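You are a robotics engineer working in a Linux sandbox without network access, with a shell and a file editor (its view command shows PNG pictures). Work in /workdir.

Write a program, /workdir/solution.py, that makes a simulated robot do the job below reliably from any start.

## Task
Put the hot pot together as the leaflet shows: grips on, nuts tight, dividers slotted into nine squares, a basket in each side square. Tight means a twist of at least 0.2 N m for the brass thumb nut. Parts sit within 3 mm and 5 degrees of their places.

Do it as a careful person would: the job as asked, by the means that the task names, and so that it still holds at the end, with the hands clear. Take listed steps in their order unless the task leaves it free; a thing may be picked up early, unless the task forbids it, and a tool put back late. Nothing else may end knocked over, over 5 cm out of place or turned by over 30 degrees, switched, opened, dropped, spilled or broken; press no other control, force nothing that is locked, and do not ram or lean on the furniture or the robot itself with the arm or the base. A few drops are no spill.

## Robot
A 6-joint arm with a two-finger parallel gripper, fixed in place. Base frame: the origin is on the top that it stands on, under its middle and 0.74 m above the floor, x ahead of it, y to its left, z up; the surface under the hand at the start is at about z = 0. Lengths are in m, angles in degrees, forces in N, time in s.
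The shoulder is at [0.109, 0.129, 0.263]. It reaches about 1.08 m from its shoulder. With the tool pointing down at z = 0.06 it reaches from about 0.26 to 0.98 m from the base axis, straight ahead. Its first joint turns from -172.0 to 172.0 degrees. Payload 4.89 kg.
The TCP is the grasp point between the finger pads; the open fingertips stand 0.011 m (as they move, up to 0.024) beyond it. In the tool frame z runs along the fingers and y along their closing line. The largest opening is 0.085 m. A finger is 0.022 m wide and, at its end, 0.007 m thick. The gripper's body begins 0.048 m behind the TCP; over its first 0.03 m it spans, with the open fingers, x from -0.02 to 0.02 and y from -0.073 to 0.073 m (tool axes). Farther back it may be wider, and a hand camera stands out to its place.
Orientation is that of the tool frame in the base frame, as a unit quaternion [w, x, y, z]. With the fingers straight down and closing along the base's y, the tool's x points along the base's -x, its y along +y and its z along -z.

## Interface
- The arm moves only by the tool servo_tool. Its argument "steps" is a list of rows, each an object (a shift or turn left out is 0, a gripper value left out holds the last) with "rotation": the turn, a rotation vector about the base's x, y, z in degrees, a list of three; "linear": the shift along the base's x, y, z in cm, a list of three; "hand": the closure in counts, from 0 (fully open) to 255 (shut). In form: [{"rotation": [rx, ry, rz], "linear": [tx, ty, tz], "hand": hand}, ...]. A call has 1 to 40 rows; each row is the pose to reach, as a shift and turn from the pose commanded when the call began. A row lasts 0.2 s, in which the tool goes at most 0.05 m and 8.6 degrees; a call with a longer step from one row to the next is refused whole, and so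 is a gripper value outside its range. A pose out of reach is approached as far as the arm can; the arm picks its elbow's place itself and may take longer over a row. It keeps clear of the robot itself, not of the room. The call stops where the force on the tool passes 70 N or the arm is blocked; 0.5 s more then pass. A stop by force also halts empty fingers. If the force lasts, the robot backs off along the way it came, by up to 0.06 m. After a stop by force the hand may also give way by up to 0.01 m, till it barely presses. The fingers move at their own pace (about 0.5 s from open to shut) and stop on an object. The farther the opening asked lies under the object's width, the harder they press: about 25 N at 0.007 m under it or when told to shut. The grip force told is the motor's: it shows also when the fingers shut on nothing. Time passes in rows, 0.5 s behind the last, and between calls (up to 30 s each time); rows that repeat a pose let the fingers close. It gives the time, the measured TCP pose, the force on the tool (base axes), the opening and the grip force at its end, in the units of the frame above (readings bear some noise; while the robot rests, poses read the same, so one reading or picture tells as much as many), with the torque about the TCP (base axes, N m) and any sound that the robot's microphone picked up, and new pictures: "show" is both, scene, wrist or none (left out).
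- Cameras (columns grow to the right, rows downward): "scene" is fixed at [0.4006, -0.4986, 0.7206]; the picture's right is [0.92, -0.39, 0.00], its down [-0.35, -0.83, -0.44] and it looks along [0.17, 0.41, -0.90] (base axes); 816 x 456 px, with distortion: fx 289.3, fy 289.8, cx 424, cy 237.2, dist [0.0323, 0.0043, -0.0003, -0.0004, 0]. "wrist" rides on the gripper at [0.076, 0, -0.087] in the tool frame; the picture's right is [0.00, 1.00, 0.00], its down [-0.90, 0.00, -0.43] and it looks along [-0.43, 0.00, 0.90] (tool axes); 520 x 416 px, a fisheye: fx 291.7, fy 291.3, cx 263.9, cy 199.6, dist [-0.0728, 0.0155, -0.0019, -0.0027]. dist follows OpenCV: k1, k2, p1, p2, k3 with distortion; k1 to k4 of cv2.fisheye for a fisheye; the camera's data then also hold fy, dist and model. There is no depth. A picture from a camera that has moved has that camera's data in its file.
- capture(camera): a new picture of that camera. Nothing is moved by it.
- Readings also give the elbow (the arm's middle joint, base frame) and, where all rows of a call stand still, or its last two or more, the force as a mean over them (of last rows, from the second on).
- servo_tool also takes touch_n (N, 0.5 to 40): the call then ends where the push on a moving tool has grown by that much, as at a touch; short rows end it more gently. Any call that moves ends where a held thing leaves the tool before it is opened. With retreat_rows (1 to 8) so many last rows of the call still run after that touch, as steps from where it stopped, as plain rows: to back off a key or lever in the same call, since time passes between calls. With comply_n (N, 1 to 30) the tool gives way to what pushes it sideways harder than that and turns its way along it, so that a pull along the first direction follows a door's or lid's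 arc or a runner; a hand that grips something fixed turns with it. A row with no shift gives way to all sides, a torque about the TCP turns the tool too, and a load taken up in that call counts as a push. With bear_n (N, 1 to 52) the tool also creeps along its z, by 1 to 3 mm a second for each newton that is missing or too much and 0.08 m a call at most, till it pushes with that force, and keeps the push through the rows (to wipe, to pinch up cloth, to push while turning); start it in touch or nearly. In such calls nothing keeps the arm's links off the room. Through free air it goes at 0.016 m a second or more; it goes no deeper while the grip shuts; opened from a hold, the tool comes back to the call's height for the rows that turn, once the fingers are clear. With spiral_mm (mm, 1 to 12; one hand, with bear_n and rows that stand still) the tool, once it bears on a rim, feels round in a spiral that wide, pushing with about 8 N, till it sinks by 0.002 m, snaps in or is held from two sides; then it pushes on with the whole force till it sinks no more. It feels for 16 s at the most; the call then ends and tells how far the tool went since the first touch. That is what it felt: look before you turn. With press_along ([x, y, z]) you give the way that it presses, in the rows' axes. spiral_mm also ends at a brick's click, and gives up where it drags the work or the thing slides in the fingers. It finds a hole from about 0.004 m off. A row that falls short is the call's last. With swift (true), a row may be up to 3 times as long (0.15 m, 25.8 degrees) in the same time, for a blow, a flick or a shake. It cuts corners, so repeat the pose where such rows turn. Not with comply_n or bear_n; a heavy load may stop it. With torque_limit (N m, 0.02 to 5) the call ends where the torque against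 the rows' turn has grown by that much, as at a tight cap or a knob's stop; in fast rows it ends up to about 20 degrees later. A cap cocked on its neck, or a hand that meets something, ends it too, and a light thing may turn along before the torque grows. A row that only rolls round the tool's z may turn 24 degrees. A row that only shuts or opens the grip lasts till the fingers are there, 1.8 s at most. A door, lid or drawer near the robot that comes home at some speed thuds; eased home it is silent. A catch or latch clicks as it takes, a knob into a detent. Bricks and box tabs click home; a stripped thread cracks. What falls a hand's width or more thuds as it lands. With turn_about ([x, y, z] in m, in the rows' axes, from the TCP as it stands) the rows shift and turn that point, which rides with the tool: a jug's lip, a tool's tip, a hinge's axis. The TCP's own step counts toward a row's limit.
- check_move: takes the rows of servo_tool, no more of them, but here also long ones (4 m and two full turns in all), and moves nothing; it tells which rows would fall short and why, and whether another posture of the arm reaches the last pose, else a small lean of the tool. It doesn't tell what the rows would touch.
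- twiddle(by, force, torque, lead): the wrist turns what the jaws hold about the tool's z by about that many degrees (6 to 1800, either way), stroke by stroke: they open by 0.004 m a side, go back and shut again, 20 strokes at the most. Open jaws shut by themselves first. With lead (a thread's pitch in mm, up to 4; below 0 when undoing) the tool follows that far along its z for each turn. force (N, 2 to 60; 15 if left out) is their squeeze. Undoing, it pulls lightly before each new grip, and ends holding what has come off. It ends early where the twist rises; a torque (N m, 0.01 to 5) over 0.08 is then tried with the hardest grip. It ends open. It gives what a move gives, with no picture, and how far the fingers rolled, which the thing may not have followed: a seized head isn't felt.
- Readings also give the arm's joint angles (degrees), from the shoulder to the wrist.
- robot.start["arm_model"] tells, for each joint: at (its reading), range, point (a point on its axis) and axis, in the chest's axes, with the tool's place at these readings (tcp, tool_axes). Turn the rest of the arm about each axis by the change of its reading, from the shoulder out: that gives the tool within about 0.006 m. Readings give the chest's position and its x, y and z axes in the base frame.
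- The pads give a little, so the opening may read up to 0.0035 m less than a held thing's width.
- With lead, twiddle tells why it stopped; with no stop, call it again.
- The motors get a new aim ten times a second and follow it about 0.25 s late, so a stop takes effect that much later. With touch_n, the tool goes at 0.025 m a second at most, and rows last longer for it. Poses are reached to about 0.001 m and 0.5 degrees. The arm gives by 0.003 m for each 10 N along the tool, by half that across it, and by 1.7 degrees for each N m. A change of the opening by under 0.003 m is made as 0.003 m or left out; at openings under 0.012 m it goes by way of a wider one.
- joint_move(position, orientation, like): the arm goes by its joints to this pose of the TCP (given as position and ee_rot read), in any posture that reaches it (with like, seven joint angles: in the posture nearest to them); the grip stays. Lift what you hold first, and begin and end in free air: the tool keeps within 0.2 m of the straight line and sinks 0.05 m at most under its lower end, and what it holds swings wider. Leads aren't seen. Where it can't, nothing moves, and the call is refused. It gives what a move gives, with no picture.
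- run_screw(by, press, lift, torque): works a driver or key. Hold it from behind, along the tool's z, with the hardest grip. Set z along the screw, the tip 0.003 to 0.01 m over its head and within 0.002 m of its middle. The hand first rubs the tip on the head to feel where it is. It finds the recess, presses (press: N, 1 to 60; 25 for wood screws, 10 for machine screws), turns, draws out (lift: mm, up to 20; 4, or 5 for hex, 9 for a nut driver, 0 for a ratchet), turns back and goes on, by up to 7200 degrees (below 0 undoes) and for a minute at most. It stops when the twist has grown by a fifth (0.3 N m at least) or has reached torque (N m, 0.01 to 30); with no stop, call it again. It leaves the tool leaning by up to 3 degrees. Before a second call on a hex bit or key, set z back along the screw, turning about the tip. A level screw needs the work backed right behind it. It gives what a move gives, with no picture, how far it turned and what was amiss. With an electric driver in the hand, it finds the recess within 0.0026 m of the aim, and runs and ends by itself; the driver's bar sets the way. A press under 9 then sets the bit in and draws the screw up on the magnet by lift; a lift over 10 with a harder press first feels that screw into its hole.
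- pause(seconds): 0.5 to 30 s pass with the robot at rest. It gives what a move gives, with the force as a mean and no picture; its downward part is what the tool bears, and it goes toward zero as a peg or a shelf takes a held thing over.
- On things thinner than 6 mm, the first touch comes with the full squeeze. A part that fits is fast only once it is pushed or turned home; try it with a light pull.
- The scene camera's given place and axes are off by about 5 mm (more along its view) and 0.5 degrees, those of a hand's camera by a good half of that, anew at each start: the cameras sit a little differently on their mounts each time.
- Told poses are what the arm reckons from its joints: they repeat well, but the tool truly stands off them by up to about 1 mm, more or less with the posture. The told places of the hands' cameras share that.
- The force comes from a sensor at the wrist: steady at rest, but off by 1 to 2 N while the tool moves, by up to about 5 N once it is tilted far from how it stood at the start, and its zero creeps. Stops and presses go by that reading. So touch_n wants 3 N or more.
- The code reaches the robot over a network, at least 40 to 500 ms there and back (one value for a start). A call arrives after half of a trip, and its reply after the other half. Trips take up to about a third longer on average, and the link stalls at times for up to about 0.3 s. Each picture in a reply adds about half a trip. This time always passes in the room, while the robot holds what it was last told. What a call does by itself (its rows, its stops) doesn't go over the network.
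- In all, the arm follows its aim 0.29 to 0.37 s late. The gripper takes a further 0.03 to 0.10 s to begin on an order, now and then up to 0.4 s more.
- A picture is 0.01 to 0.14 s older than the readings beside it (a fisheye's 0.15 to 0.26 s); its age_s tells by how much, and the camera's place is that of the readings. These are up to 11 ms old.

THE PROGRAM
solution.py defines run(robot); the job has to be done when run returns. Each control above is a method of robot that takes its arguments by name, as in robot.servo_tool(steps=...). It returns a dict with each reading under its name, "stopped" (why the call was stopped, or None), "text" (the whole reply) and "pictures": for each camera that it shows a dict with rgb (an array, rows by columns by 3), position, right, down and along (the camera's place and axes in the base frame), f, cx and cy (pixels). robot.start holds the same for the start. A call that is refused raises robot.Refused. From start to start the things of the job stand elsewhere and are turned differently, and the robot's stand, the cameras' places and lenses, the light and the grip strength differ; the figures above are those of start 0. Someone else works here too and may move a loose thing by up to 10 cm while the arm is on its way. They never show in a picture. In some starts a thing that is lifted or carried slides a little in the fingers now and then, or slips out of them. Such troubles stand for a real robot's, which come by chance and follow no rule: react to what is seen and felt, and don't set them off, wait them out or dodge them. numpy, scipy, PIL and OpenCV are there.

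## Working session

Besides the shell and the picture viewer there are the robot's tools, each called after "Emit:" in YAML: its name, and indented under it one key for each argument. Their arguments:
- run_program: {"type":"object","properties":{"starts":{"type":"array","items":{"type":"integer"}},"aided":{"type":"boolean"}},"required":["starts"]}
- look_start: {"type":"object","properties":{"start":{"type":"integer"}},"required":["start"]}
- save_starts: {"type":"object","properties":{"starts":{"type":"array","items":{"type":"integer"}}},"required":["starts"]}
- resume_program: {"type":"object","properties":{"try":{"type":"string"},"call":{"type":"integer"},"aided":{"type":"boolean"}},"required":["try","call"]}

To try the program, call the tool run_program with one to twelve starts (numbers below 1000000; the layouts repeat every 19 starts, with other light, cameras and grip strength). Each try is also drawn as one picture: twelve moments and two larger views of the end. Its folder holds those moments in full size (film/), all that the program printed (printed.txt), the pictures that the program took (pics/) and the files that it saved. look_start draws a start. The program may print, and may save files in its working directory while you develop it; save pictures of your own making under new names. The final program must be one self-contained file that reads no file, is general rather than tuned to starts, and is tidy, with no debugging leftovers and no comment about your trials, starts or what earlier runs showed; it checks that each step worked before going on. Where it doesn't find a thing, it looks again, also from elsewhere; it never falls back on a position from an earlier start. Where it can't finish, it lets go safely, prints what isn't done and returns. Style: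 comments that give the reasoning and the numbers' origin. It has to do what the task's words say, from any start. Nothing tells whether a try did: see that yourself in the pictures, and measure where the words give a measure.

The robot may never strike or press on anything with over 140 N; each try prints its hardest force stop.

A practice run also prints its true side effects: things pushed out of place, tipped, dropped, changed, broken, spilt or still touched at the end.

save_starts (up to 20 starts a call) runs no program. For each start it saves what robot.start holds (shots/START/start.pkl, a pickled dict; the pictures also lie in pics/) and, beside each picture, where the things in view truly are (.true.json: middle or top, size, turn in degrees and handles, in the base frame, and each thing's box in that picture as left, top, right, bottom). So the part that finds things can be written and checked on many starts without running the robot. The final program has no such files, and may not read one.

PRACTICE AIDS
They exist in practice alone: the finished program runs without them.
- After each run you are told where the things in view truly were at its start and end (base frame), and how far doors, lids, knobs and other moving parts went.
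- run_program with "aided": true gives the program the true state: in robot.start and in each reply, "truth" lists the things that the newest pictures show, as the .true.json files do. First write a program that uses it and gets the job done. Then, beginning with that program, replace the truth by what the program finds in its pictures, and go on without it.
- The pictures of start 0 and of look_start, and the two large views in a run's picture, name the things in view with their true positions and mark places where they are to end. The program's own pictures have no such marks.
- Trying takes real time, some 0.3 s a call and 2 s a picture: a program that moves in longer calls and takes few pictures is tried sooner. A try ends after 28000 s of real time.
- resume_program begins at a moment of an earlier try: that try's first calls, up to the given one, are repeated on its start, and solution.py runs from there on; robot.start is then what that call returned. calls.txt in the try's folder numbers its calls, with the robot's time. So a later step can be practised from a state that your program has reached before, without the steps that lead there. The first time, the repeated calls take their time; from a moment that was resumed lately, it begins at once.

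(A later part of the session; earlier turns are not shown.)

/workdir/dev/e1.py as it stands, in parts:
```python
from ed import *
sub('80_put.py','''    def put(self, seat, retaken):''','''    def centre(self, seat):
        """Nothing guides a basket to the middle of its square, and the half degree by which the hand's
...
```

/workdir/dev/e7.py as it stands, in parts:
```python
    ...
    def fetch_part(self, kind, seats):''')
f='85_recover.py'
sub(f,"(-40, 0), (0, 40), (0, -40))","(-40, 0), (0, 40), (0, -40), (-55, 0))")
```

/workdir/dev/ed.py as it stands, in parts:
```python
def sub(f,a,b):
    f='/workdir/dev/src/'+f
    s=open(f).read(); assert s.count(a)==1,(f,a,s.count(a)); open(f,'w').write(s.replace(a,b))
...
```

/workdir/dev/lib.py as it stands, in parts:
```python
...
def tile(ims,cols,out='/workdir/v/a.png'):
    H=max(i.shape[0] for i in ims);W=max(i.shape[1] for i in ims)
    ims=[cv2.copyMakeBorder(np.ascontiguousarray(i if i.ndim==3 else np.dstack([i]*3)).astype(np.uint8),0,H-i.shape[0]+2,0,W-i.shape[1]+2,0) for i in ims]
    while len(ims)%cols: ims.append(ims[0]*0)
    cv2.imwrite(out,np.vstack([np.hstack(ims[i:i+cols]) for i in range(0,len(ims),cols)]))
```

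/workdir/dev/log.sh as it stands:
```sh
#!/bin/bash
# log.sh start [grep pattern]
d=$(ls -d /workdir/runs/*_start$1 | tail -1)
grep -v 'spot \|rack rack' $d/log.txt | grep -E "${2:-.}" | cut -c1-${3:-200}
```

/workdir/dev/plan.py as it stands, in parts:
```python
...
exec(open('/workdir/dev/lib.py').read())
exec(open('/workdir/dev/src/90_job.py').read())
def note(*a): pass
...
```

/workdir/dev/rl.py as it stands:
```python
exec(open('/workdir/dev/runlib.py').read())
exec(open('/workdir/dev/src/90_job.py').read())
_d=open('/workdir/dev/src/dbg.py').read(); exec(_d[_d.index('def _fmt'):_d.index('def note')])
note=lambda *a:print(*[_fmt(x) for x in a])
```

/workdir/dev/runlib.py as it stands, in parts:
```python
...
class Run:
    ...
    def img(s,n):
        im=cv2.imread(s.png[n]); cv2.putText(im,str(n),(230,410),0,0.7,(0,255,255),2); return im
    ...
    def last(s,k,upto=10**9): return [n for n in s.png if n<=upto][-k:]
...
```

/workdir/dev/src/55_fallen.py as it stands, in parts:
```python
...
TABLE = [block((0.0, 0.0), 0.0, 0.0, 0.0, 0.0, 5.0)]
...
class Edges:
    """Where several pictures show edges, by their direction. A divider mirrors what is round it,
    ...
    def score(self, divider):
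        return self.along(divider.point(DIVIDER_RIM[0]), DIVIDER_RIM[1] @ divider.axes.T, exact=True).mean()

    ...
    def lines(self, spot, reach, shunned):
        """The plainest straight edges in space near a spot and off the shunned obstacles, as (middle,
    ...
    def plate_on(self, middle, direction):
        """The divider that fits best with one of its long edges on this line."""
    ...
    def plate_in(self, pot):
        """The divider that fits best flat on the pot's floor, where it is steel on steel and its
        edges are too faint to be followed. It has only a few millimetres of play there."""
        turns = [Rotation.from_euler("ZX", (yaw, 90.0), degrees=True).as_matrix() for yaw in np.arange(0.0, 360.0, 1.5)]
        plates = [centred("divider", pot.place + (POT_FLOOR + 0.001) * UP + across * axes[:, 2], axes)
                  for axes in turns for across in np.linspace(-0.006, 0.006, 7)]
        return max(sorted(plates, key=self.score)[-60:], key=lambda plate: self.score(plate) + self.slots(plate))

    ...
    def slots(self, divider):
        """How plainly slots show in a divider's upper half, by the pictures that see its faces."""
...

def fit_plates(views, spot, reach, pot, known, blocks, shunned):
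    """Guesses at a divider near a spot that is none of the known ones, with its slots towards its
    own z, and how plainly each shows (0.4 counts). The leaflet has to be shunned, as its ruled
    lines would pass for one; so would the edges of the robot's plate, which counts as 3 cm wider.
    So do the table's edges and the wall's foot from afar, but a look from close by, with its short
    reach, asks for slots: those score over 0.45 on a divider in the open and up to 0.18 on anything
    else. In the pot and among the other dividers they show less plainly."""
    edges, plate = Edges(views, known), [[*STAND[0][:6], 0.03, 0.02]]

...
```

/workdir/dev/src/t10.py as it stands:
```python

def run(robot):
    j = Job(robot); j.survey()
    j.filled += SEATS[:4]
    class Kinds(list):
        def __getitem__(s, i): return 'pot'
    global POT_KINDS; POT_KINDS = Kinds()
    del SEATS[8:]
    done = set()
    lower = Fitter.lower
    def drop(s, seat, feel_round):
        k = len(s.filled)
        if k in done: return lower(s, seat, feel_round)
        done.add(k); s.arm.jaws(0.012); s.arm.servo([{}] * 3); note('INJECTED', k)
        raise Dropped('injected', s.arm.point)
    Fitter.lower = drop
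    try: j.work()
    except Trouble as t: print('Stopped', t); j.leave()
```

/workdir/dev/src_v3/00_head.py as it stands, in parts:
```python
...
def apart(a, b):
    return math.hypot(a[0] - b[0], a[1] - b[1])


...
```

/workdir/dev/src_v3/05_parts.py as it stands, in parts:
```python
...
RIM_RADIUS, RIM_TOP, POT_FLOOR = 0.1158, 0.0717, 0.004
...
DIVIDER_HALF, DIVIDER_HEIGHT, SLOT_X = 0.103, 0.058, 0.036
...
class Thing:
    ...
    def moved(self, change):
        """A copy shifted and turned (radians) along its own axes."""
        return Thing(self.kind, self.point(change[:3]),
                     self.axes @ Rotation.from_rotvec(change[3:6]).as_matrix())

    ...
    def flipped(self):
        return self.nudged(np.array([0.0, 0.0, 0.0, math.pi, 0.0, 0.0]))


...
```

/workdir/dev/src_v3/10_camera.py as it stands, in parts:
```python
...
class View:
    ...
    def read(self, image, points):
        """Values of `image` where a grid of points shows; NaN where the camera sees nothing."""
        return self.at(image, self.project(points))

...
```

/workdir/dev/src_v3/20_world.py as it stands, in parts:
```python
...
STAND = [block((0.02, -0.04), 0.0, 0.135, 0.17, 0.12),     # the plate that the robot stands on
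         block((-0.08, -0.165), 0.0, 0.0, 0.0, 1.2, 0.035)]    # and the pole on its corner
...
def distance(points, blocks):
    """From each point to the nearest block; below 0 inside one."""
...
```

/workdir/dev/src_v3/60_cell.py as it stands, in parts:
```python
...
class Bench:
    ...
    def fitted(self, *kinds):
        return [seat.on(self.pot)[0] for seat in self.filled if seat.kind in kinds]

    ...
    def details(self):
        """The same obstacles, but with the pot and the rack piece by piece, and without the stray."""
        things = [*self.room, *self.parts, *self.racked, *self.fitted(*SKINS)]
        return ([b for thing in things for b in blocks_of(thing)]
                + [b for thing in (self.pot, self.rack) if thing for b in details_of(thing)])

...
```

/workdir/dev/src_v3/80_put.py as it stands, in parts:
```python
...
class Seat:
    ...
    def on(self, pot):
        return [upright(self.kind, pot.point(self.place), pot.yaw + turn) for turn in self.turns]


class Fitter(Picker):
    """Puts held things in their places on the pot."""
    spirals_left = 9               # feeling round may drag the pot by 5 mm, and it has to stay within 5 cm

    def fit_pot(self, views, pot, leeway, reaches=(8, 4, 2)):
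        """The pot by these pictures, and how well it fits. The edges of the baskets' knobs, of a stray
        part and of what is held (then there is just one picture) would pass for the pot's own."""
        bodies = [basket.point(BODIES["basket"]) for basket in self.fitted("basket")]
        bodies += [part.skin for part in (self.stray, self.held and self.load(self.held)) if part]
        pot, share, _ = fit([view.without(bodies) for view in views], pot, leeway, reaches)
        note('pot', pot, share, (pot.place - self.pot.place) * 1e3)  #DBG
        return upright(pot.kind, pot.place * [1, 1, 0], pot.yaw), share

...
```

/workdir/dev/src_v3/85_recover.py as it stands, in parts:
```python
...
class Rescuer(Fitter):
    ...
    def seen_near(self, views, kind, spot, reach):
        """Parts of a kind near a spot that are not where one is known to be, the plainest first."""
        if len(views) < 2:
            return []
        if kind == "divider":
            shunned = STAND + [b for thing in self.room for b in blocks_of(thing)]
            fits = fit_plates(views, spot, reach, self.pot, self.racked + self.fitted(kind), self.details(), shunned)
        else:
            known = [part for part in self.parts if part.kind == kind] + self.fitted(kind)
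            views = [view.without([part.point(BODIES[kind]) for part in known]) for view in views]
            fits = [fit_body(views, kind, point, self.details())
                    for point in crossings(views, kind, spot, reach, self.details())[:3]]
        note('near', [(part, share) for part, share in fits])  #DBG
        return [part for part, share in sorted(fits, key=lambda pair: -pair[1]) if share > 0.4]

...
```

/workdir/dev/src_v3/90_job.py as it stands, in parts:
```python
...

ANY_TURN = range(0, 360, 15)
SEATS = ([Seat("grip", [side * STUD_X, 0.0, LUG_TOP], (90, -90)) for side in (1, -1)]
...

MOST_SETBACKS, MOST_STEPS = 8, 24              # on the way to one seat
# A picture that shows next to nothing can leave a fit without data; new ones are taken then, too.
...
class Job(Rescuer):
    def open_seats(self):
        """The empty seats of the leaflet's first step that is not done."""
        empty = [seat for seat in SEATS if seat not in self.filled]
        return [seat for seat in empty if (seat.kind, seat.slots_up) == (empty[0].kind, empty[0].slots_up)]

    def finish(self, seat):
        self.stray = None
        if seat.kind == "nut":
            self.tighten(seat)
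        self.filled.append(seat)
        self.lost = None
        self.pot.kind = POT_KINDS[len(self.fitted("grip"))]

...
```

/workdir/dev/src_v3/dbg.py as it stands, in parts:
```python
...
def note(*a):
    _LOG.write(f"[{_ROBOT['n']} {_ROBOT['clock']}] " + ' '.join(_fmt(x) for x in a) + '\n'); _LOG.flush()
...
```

```bash
cd /workdir/dev; cat > /tmp/e.py <<'E'
exec(open('ed.py').read())
s=open('src/55_fallen.py').read()
i=s.index('def fit_plates(')
s=s[:i]+'''def stands_at(divider, place):
    """Whether a divider, either way up, fills the place of another but for a shift along itself."""
    reach = np.abs((divider.skin - place.middle) @ place.axes).max(0)
    return (reach < [DIVIDER_HALF + 0.012, 0.005, DIVIDER_HEIGHT / 2 + 0.005]).all()


def fit_plates(views, spot, reach, pot, known, across, blocks, shunned):
    """Guesses at a divider near a spot that is none of the known ones, with its slots towards its
    own z, and how plainly each shows (0.4 counts). The leaflet has to be shunned, as its ruled
    lines would pass for one; so would the edges of the robot's plate, which counts as 3 cm wider.
    So do the table's edges and the wall's foot from afar, but a look from close by, with its short
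    reach, asks for slots: those score over 0.45 on a divider in the open and up to 0.16 on anything
    else. In the pot and among the other dividers they show less plainly, and not at all on one that
    has dropped right into one of the places `across` the lower two, as those fill its slots."""
    edges, plate = Edges(views, known), [[*STAND[0][:6], 0.03, 0.02]]

    def worth(divider):
        sunk = np.clip(-distance(divider.skin, blocks + TABLE + plate) - 0.003, 0.0, 0.005).mean()
        return edges.score(divider) - 100.0 * sunk

    guesses = []
    rough = sorted((edges.plate_on(*line) for line in edges.lines(spot, reach, shunned + plate)), key=worth)[-5:]
    best = max(map(edges.settled, rough), key=worth, default=None)
    if best and worth(best) > 0.4:
        guesses += [(place.flipped(), 1.0) for place in across if stands_at(best, place)]
        ways_up = (best, best.flipped())
        best = max(ways_up, key=edges.slots)
        if apart(best.middle, pot.place) < RIM_RADIUS / 2:     # the guides may be taken for its ends, 1 cm off
            shifts = np.outer(np.linspace(-0.012, 0.012, 25), np.eye(6)[0])
            slid = max((divider.moved(shift) for divider in ways_up for shift in shifts), key=edges.slots)
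            best = slid if edges.slots(slid) > 0.25 else best
        note('plate', best, best.tilt, [worth(d) for d in rough], worth(best), edges.slots(best), len(guesses))  #DBG
        hemmed_in = any(apart(best.middle, thing.place) < 0.15 for thing in (pot, *known))
        if not guesses and (edges.slots(best) > (0.12 if hemmed_in else 0.25) or reach > 0.1):
            guesses.append((best, worth(best) + edges.slots(best)))
    if apart(pot.place, spot) < reach:
        flat = edges.plate_in(pot)
        note('inpot', flat, edges.score(flat), edges.slots(flat))  #DBG
        guesses.append((flat, 0.3 + edges.slots(flat)))
    return guesses


'''
open('src/55_fallen.py','w').write(s)
sub('85_recover.py','''            fits = fit_plates(views, spot, reach, self.pot, self.racked + self.fitted(kind), self.details(), shunned)
''','''            known = self.racked + self.fitted(kind)
            across = [seat.on(self.pot)[0] for seat in self.open_seats() if not seat.slots_up]
            fits = fit_plates(views, spot, reach, self.pot, known, across, self.details(), shunned)
''')
j=open('src/90_job.py').read()
a=j.index('ANY_TURN = '); b=j.index('MOST_SETBACKS, MOST_STEPS')
seats=j[a:b]; j=j[:a]+j[b:]
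a=j.index('    def open_seats(self):'); b=j.index('    def finish(self, seat):')
op=j[a:b]; j=j[:a]+j[b:]
open('src/90_job.py','w').write(j)
sub('80_put.py','class Fitter(Picker):', seats+'\nclass Fitter(Picker):')
sub('80_put.py','    def fit_pot(self, views', op+'    def fit_pot(self, views')
E
python /tmp/e.py; sed -n 10,42p src/80_put.py; sed -n 1,14p src/90_job.py; ./build.sh t10.py
```

```text
class Seat:
    """A part's place in the pot's own axes, and the turns in which it fits there."""

    def __init__(self, kind, place, turns, slots_up=False):
        self.kind, self.place, self.turns, self.slots_up = kind, np.array(place), turns, slots_up

    def on(self, pot):
        return [upright(self.kind, pot.point(self.place), pot.yaw + turn) for turn in self.turns]


ANY_TURN = range(0, 360, 15)
SEATS = ([Seat("grip", [side * STUD_X, 0.0, LUG_TOP], (90, -90)) for side in (1, -1)]
         + [Seat("nut", [side * STUD_X, 0.0, NUT_REST], ANY_TURN) for side in (1, -1)]
         + [Seat("divider", [0.0, side * SLOT_X, POT_FLOOR], (0, 180), slots_up=True) for side in (1, -1)]
         + [Seat("divider", [side * SLOT_X, 0.0, POT_FLOOR], (90, -90)) for side in (1, -1)]
         + [Seat("basket", SQUARE_X * heading(turn) + POT_FLOOR * UP, ANY_TURN) for turn in (0.0, 90.0, 180.0, 270.0)])


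class Fitter(Picker):
    """Puts held things in their places on the pot."""
    spirals_left = 9               # feeling round may drag the pot by 5 mm, and it has to stay within 5 cm

    def open_seats(self):
        """The empty seats of the leaflet's first step that is not done."""
        empty = [seat for seat in SEATS if seat not in self.filled]
        return [seat for seat in empty if (seat.kind, seat.slots_up) == (empty[0].kind, empty[0].slots_up)]

    def fit_pot(self, views, pot, leeway, reaches=(8, 4, 2)):
        """The pot by these pictures, and how well it fits. The edges of the baskets' knobs, of a stray
        part and of what is held (then there is just one picture) would pass for the pot's own."""
        bodies = [basket.point(BODIES["basket"]) for basket in self.fitted("basket")]
# ---------------------------------------------------------------------------------- the job

MOST_SETBACKS, MOST_STEPS = 8, 24              # on the way to one seat
# A picture that shows next to nothing can leave a fit without data; new ones are taken then, too.
SETBACKS = (Trouble, ArithmeticError, LookupError, ValueError)


class Job(Rescuer):
    def finish(self, seat):
        self.stray = None
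        if seat.kind == "nut":
            self.tighten(seat)
        self.filled.append(seat)
        self.lost = None
2741 solution.py
```

Emit:
run_program:
  starts: [9,12,5,3,7,16]

```text
start 9: the program ran to its end; ended at 1439 s after 472 calls; force stops 0; side effects: none; picture: runs/064_start9/film.png
truly, at the start (base frame, m): hot pot middle [0.532, -0.15, 0.042], turned -40.0 degrees; divider middle [0.316, 0.155, 0.039], turned 43.0 degrees; divider middle [0.344, 0.126, 0.039], turned 43.0 degrees; divider middle [0.371, 0.097, 0.039], turned 43.0 degrees; divider middle [0.399, 0.068, 0.039], turned 43.0 degrees; dipping basket middle [0.74, -0.397, 0.055], turned -170.0 degrees; dipping basket middle [0.671, -0.476, 0.055], turned -138.0 degrees; dipping basket middle [0.974, -0.349, 0.055], turned 170.0 degrees; dipping basket middle [0.816, -0.457, 0.055], turned 142.0 degrees; wooden grip middle [0.408, -0.305, 0.007], turned -92.0 degrees; wooden grip middle [0.651, -0.333, 0.007], turned 131.0 degrees; brass thumb nut middle [0.752, -0.231, 0.007], turned 129.0 degrees; brass thumb nut middle [0.938, -0.476, 0.007], turned -110.0 degrees
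truly, at the end (base frame, m): hot pot middle [0.531, -0.15, 0.042], turned -40.0 degrees; divider middle [0.508, -0.178, 0.033], turned -40.0 degrees; divider middle [0.555, -0.124, 0.033], turned -40.0 degrees; divider middle [0.504, -0.128, 0.033], turned 49.0 degrees; divider middle [0.446, 0.027, 0.001], turned 40.0 degrees; dipping basket middle [0.74, -0.397, 0.055], turned -170.0 degrees; dipping basket middle [0.671, -0.476, 0.055], turned -138.0 degrees; dipping basket middle [0.974, -0.349, 0.055], turned 170.0 degrees; dipping basket middle [0.816, -0.457, 0.055], turned 142.0 degrees; wooden grip middle [0.408, -0.305, 0.007], turned -92.0 degrees; wooden grip middle [0.651, -0.333, 0.007], turned 131.0 degrees; brass thumb nut middle [0.752, -0.231, 0.007], turned 129.0 degrees; brass thumb nut middle [0.938, -0.476, 0.007], turned -110.0 degrees; divider rack middle [0.357, 0.112, 0.014], turned -47.0 degrees; leaflet middle [0.744, 0.003, 0.133], turned -47.0 degrees
Setback: injected
Setback: injected
Setback: it slipped out of the fingers
Setback: injected
Setback: it slipped out of the fingers
Setback: the jaws shut to 51.2 mm, which is no divider
Setback: the jaws shut to 51.2 mm, which is no divider
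Setback: the jaws shut to 51.2 mm, which is no divider
Setback: the jaws shut to 50.8 mm, which is no divider
Setback: the jaws shut to 50.8 mm, which is no divider
Setback: the jaws shut to 50.8 mm, which is no divider
Setback: the jaws shut to 50.8 mm, which is no divider
Setback: the jaws shut to 50.8 mm, which is no divider
Stopped too many setbacks

start 12: the program ran to its end; ended at 851 s after 317 calls; force stops 0; side effects: none; picture: runs/064_start12/film.png
truly, at the start (base frame, m): 
truly, at the end (base frame, m): hot pot middle [0.297, -0.412, 0.042], turned 16.0 degrees; divider middle [0.287, -0.378, 0.033], turned 16.0 degrees; divider middle [0.307, -0.447, 0.033], turned 16.0 degrees; divider middle [0.331, -0.403, 0.033], turned -74.0 degrees; divider middle [0.353, -0.276, 0.001], turned -12.0 degrees; dipping basket middle [0.253, -0.637, 0.055], turned 22.0 degrees; dipping basket middle [0.128, -0.712, 0.055], turned 165.0 degrees; dipping basket middle [0.415, -0.909, 0.055], turned 44.0 degrees; dipping basket middle [0.432, -0.631, 0.055], turned 34.0 degrees; wooden grip middle [0.434, -0.768, 0.007], turned -135.0 degrees; wooden grip middle [0.335, -0.791, 0.007], turned -130.0 degrees; brass thumb nut middle [0.172, -0.788, 0.007], turned -76.0 degrees; brass thumb nut middle [0.215, -0.87, 0.007], turned 108.0 degrees; divider rack middle [0.362, -0.145, 0.014], turned -87.0 degrees; leaflet middle [0.611, -0.457, 0.133], turned -92.0 degrees
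Setback: injected
Setback: injected
Setback: injected
Setback: it slipped out of the fingers
Setback: the hand cannot get at the divider where it lies
Setback: the hand cannot get at the divider where it lies
Setback: the hand cannot get at the divider where it lies
Setback: the hand cannot get at the divider where it lies
Setback: the hand cannot get at the divider where it lies
Setback: the hand cannot get at the divider where it lies
Setback: the hand cannot get at the divider where it lies
Setback: the hand cannot get at the divider where it lies
Stopped too many setbacks

start 5: the program ran to its end; ended at 1221 s after 449 calls; force stops 0; side effects: none; picture: runs/064_start5/film.png
truly, at the start (base frame, m): hot pot middle [0.541, -0.202, 0.042], turned 27.0 degrees; divider middle [0.344, 0.094, 0.039], turned 50.0 degrees; divider middle [0.374, 0.068, 0.039], turned 50.0 degrees; divider middle [0.404, 0.042, 0.039], turned 50.0 degrees; divider middle [0.435, 0.016, 0.039], turned 50.0 degrees; dipping basket middle [0.643, -0.389, 0.055], turned 133.0 degrees; dipping basket middle [0.871, -0.219, 0.055], turned -169.0 degrees; dipping basket middle [0.549, -0.556, 0.055], turned 23.0 degrees; dipping basket middle [0.671, -0.493, 0.055], turned -6.0 degrees; wooden grip middle [0.893, -0.333, 0.007], turned -90.0 degrees; wooden grip middle [0.773, -0.312, 0.007], turned 123.0 degrees; brass thumb nut middle [0.791, -0.522, 0.007], turned -145.0 degrees; brass thumb nut middle [0.692, -0.338, 0.007], turned 13.0 degrees
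truly, at the end (base frame, m): hot pot middle [0.548, -0.198, 0.042], turned 27.0 degrees; divider middle [0.531, -0.167, 0.033], turned 27.0 degrees; divider middle [0.565, -0.231, 0.033], turned 27.0 degrees; divider middle [0.516, -0.216, 0.033], turned -62.0 degrees; divider middle [0.58, -0.182, 0.033], turned 118.0 degrees; dipping basket middle [0.643, -0.389, 0.055], turned 133.0 degrees; dipping basket middle [0.871, -0.219, 0.055], turned -169.0 degrees; dipping basket middle [0.549, -0.556, 0.055], turned 23.0 degrees; dipping basket middle [0.671, -0.493, 0.055], turned -6.0 degrees; wooden grip middle [0.893, -0.333, 0.007], turned -90.0 degrees; wooden grip middle [0.773, -0.312, 0.007], turned 123.0 degrees; brass thumb nut middle [0.791, -0.522, 0.007], turned -145.0 degrees; brass thumb nut middle [0.692, -0.338, 0.007], turned 13.0 degrees; leaflet middle [0.741, 0.037, 0.133], turned -46.0 degrees; divider rack middle [0.39, 0.054, 0.014], turned -40.0 degrees
Setback: injected
Setback: injected
Setback: it slipped out of the fingers
Setback: injected
Setback: injected

start 3: the program ran to its end; ended at 532 s after 241 calls; force stops 0; side effects: none; picture: runs/064_start3/film.png
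truly, at the start (base frame, m): hot pot middle [0.303, -0.489, 0.042], turned -93.0 degrees; divider middle [0.279, -0.131, 0.039], turned -3.0 degrees; divider middle [0.277, -0.171, 0.039], turned -3.0 degrees; divider middle [0.275, -0.211, 0.039], turned -3.0 degrees; divider middle [0.273, -0.251, 0.039], turned -3.0 degrees; dipping basket middle [0.47, -0.878, 0.055], turned -160.0 degrees; dipping basket middle [0.059, -0.72, 0.055], turned 114.0 degrees; dipping basket middle [0.402, -0.712, 0.055], turned 48.0 degrees; dipping basket middle [0.224, -0.769, 0.055], turned 94.0 degrees; wooden grip middle [0.12, -0.596, 0.007], turned 59.0 degrees; wooden grip middle [0.338, -0.981, 0.007], turned -143.0 degrees; brass thumb nut middle [0.178, -0.879, 0.007], turned 33.0 degrees; brass thumb nut middle [0.358, -0.872, 0.007], turned 176.0 degrees; leaflet middle [0.583, -0.55, 0.133], turned -83.0 degrees
truly, at the end (base frame, m): hot pot middle [0.303, -0.489, 0.042], turned -93.0 degrees; divider middle [0.338, -0.491, 0.033], turned -93.0 degrees; divider middle [0.266, -0.488, 0.033], turned -93.0 degrees; divider middle [0.304, -0.454, 0.033], turned -2.0 degrees; divider middle [0.301, -0.526, 0.033], turned -3.0 degrees; dipping basket middle [0.47, -0.878, 0.055], turned -160.0 degrees; dipping basket middle [0.059, -0.72, 0.055], turned 114.0 degrees; dipping basket middle [0.402, -0.712, 0.055], turned 48.0 degrees; dipping basket middle [0.224, -0.769, 0.055], turned 94.0 degrees; wooden grip middle [0.12, -0.596, 0.007], turned 59.0 degrees; wooden grip middle [0.338, -0.981, 0.007], turned -143.0 degrees; brass thumb nut middle [0.178, -0.879, 0.007], turned 33.0 degrees; brass thumb nut middle [0.358, -0.872, 0.007], turned 176.0 degrees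; leaflet middle [0.583, -0.55, 0.133], turned -83.0 degrees; divider rack middle [0.276, -0.19, 0.014], turned -93.0 degrees
Setback: injected
Setback: injected
Setback: injected
Setback: injected

start 7: the program ran to its end; ended at 583 s after 239 calls; force stops 0; side effects: none; picture: runs/064_start7/film.png
truly, at the start (base frame, m): hot pot middle [0.269, 0.568, 0.042], turned 19.0 degrees; divider middle [0.337, 0.202, 0.039], turned -156.0 degrees; divider middle [0.321, 0.239, 0.039], turned -156.0 degrees; divider middle [0.304, 0.276, 0.039], turned -156.0 degrees; divider middle [0.288, 0.312, 0.039], turned -156.0 degrees; dipping basket middle [0.195, 0.868, 0.055], turned -129.0 degrees; dipping basket middle [0.314, 0.803, 0.055], turned 118.0 degrees; dipping basket middle [0.214, 0.774, 0.055], turned 93.0 degrees; dipping basket middle [0.297, 0.95, 0.055], turned 38.0 degrees; wooden grip middle [0.032, 0.87, 0.007], turned -113.0 degrees; wooden grip middle [0.056, 0.982, 0.007], turned 168.0 degrees; brass thumb nut middle [-0.057, 0.833, 0.007], turned 29.0 degrees; brass thumb nut middle [0.114, 0.803, 0.007], turned -71.0 degrees; leaflet middle [-0.063, 0.545, 0.133], turned 96.0 degrees
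truly, at the end (base frame, m): hot pot middle [0.269, 0.568, 0.042], turned 19.0 degrees; divider middle [0.282, 0.535, 0.033], turned -161.0 degrees; divider middle [0.258, 0.603, 0.033], turned -161.0 degrees; divider middle [0.304, 0.581, 0.033], turned -70.0 degrees; divider middle [0.236, 0.558, 0.033], turned 110.0 degrees; dipping basket middle [0.195, 0.868, 0.055], turned -129.0 degrees; dipping basket middle [0.314, 0.803, 0.055], turned 118.0 degrees; dipping basket middle [0.214, 0.774, 0.055], turned 93.0 degrees; dipping basket middle [0.297, 0.95, 0.055], turned 38.0 degrees; wooden grip middle [0.032, 0.87, 0.007], turned -113.0 degrees; wooden grip middle [0.056, 0.982, 0.007], turned 168.0 degrees; brass thumb nut middle [0.114, 0.803, 0.007], turned -71.0 degrees; leaflet middle [-0.063, 0.545, 0.133], turned 96.0 degrees; divider rack middle [0.313, 0.257, 0.014], turned 114.0 degrees
Setback: injected
Setback: injected
Setback: injected
Setback: injected

start 16: the program ran to its end; ended at 636 s after 260 calls; force stops 0; side effects: none; picture: runs/064_start16/film.png
truly, at the start (base frame, m): hot pot middle [0.204, 0.557, 0.042], turned -170.0 degrees; divider middle [0.295, 0.946, 0.039], turned -3.0 degrees; divider middle [0.293, 0.906, 0.039], turned -3.0 degrees; divider middle [0.291, 0.866, 0.039], turned -3.0 degrees; divider middle [0.29, 0.826, 0.039], turned -3.0 degrees; dipping basket middle [0.308, 0.072, 0.055], turned -171.0 degrees; dipping basket middle [0.126, 0.346, 0.055], turned 104.0 degrees; dipping basket middle [0.442, 0.437, 0.055], turned -107.0 degrees; dipping basket middle [0.233, 0.259, 0.055], turned -6.0 degrees; wooden grip middle [0.468, 0.115, 0.007], turned -124.0 degrees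; wooden grip middle [0.326, 0.322, 0.007], turned 41.0 degrees; brass thumb nut middle [0.398, 0.345, 0.007], turned -118.0 degrees; brass thumb nut middle [0.291, 0.18, 0.007], turned -177.0 degrees
truly, at the end (base frame, m): hot pot middle [0.204, 0.557, 0.042], turned -170.0 degrees; divider middle [0.211, 0.522, 0.033], turned 10.0 degrees; divider middle [0.197, 0.592, 0.033], turned 10.0 degrees; divider middle [0.239, 0.563, 0.033], turned -79.0 degrees; divider middle [0.168, 0.55, 0.033], turned -79.0 degrees; dipping basket middle [0.308, 0.072, 0.055], turned -171.0 degrees; dipping basket middle [0.126, 0.346, 0.055], turned 104.0 degrees; dipping basket middle [0.442, 0.437, 0.055], turned -107.0 degrees; dipping basket middle [0.233, 0.259, 0.055], turned -6.0 degrees; wooden grip middle [0.468, 0.115, 0.007], turned -124.0 degrees; wooden grip middle [0.326, 0.322, 0.007], turned 41.0 degrees; brass thumb nut middle [0.398, 0.345, 0.007], turned -118.0 degrees; brass thumb nut middle [0.291, 0.18, 0.007], turned -177.0 degrees; divider rack middle [0.294, 0.891, 0.014], turned -93.0 degrees; leaflet middle [0.614, 0.539, 0.133], turned -91.0 degrees
Setback: injected
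Setback: injected
Setback: injected
Setback: injected
```

```bash
cd /workdir/dev; ./log.sh 9 'TROUBLE|INJ|located|stage|pinch|dragged|set down|lift |shut|STOP' 170 | cut -c1-170 | tail -58 | head -36; echo; ./log.sh 12 'TROUBLE|INJ|located|stage|pinch|dragged|set down|lift |shut|STOP|rack' 170 | cut -c1-170 | tail -22
cat > /tmp/a.py <<'E'
exec(open('rl.py').read())
ims=[]
for s in (9,12):
    r=Run(f'064_start{s}')
    ims+=[r.img(n) for n in r.last(4)[:3]]
tile(ims,3)
E
python /tmp/a.py
```

```text
[161 420.3] TROUBLE it slipped out of the fingers 
[184 488.7] located divider[370.7,94.9,9.4 yaw 43.56 tilt -0.3,-1.7] 1.747
[202 533.8] shut 0.002 0.002 31.6 [  0.37   0.1    0.07  43.75 -20.     0.04] (-0.9 2.2 0.4)
[211 551.0] INJECTED 6
[211 551.0] TROUBLE injected 
[233 612.6] located divider[504.5,-127.2,4.0 yaw -130.27 tilt 0.0,-0.0] 0
[236 624.9]   STOP servo_tool stopped in row 22: touch (0.5027 -0.1249 0.0854) (-0.3 0.9 2) 0
[255 670.0] shut 0.002 0.002 32.1 [  0.4    0.07   0.07  43.62 -19.8   -0.11] (-1 1.8 0.9)
[257 673.9]   STOP servo_tool stopped in row 5: the held thing left the tool (0.4887 -0.0146 0.1894) (-0.7 1.8 0.1) 0
[257 673.9] TROUBLE it slipped out of the fingers 
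[279 738.4] located divider[428.6,48.2,1.8 yaw -265.01 tilt 0.1,-57.3] 90.08
[279 738.4] stage 1 15 6
[288 789.5]   STOP servo_tool stopped in row 4: touch (0.4522 0.0301 0.0216) (-0.3 -0.6 0) 0.0665
[289 791.1] pinch [   0.45    0.03    0.02 -140.42  -12.      0.  ] 0.058 [-10.79 -29.    17.84]
[290 793.5] shut 0.058 0.0512 0.4 [   0.45    0.03    0.02 -140.52  -11.63    0.1 ] (0.2 -0.5 0.8)
[290 793.5] TROUBLE the jaws shut to 51.2 mm, which is no divider 
[304 828.2] located divider[428.1,48.8,2.1 yaw -126.80 tilt -0.1,57.3] 90.35
[304 828.2] stage 1 14 7
[313 880.4]   STOP servo_tool stopped in row 2: touch (0.4515 0.0314 0.0219) (-0.9 0.1 0.8) 0.0665
[314 881.9] pinch [ 0.45  0.03  0.02 39.59 12.    0.  ] 0.058 [10.79 29.   17.84]
[315 884.3] shut 0.058 0.0512 0 [ 0.45  0.03  0.02 39.25 12.01  0.14] (-0.6 0.4 -0.3)
[315 884.3] TROUBLE the jaws shut to 51.2 mm, which is no divider 
[330 923.0] located divider[428.3,48.7,1.6 yaw -64.06 tilt -0.2,57.3] 90.04
[330 923.0] stage 1 14 7
[338 972.3]   STOP servo_tool stopped in row 3: touch (0.444 0.0237 0.0222) (-0.3 1.6 0.4) 0.0665
[339 973.9] pinch [  0.44   0.02   0.02  39.54 -20.     0.  ] 0.058 [-10.66  29.    17.88]
[340 976.0] shut 0.058 0.0512 0.2 [  0.44   0.02   0.02  39.15 -19.93   0.  ] (0.1 1.8 1.8)
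[340 976.0] TROUBLE the jaws shut to 51.2 mm, which is no divider 
[355 1015.0] located divider[428.0,48.9,1.3 yaw -21.34 tilt -0.2,57.3] 89.91
[355 1015.0] stage 1 12 7
[364 1065.3]   STOP servo_tool stopped in row 3: touch (0.4471 0.0286 0.0223) (-0.5 0.8 0.7) 0.0665
[365 1066.9] pinch [  0.45   0.03   0.02  39.57 -12.     0.  ] 0.058 [-2.97 29.   19.51]
[366 1069.1] shut 0.058 0.0508 0.3 [  0.45   0.03   0.02  39.46 -11.96   0.35] (-0.4 1.2 0.2)
[366 1069.1] TROUBLE the jaws shut to 50.8 mm, which is no divider 
[381 1107.8] located divider[428.0,48.8,1.9 yaw 28.45 tilt -0.1,57.3] 89.58
[381 1107.8] stage 1 14 7

[167 392.3] TROUBLE injected 
[189 448.6] located divider[332.3,-401.8,4.0 yaw -254.25 tilt 0.0,-0.0] 0
[192 459.9]   STOP servo_tool stopped in row 22: touch (0.3344 -0.3995 0.0852) (-0.2 0.2 1) 0
[211 501.9] shut 0.002 0.0021 30.8 [  0.37  -0.2    0.07   2.58 -19.92  -0.1 ] (-0.2 0.5 0.4)
[213 505.6]   STOP servo_tool stopped in row 6: the held thing left the tool (0.3493 -0.2828 0.1904) (0.2 1.1 0.5) 0
[213 505.6] TROUBLE it slipped out of the fingers 
[235 564.8] located divider[359.5,-248.0,1.6 yaw -198.52 tilt 0.1,-57.3] 89.43
[235 564.8] TROUBLE the hand cannot get at the divider where it lies 
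[246 602.2] located divider[359.5,-248.1,2.3 yaw -179.06 tilt -0.1,57.3] 90.54
[246 602.2] TROUBLE the hand cannot get at the divider where it lies 
[258 644.8] located divider[359.7,-247.9,1.9 yaw -189.40 tilt -0.0,-57.3] 89.74
[258 644.8] TROUBLE the hand cannot get at the divider where it lies 
[270 687.3] located divider[359.4,-247.9,1.9 yaw -73.48 tilt -0.2,-57.3] 90.1
[270 687.3] TROUBLE the hand cannot get at the divider where it lies 
[282 730.4] located divider[359.4,-248.2,2.1 yaw -198.95 tilt 0.1,57.3] 90.48
[282 730.4] TROUBLE the hand cannot get at the divider where it lies 
[293 767.2] located divider[359.4,-247.9,2.1 yaw -146.12 tilt -0.1,-57.3] 89.95
[293 767.2] TROUBLE the hand cannot get at the divider where it lies 
[305 809.9] located divider[359.5,-247.9,2.3 yaw -16.36 tilt -0.0,-57.3] 90.32
[305 809.9] TROUBLE the hand cannot get at the divider where it lies 
[317 851.1] located divider[359.4,-248.0,1.7 yaw -5.23 tilt 0.1,57.3] 89.44
[317 851.1] TROUBLE the hand cannot get at the divider where it lies 
```

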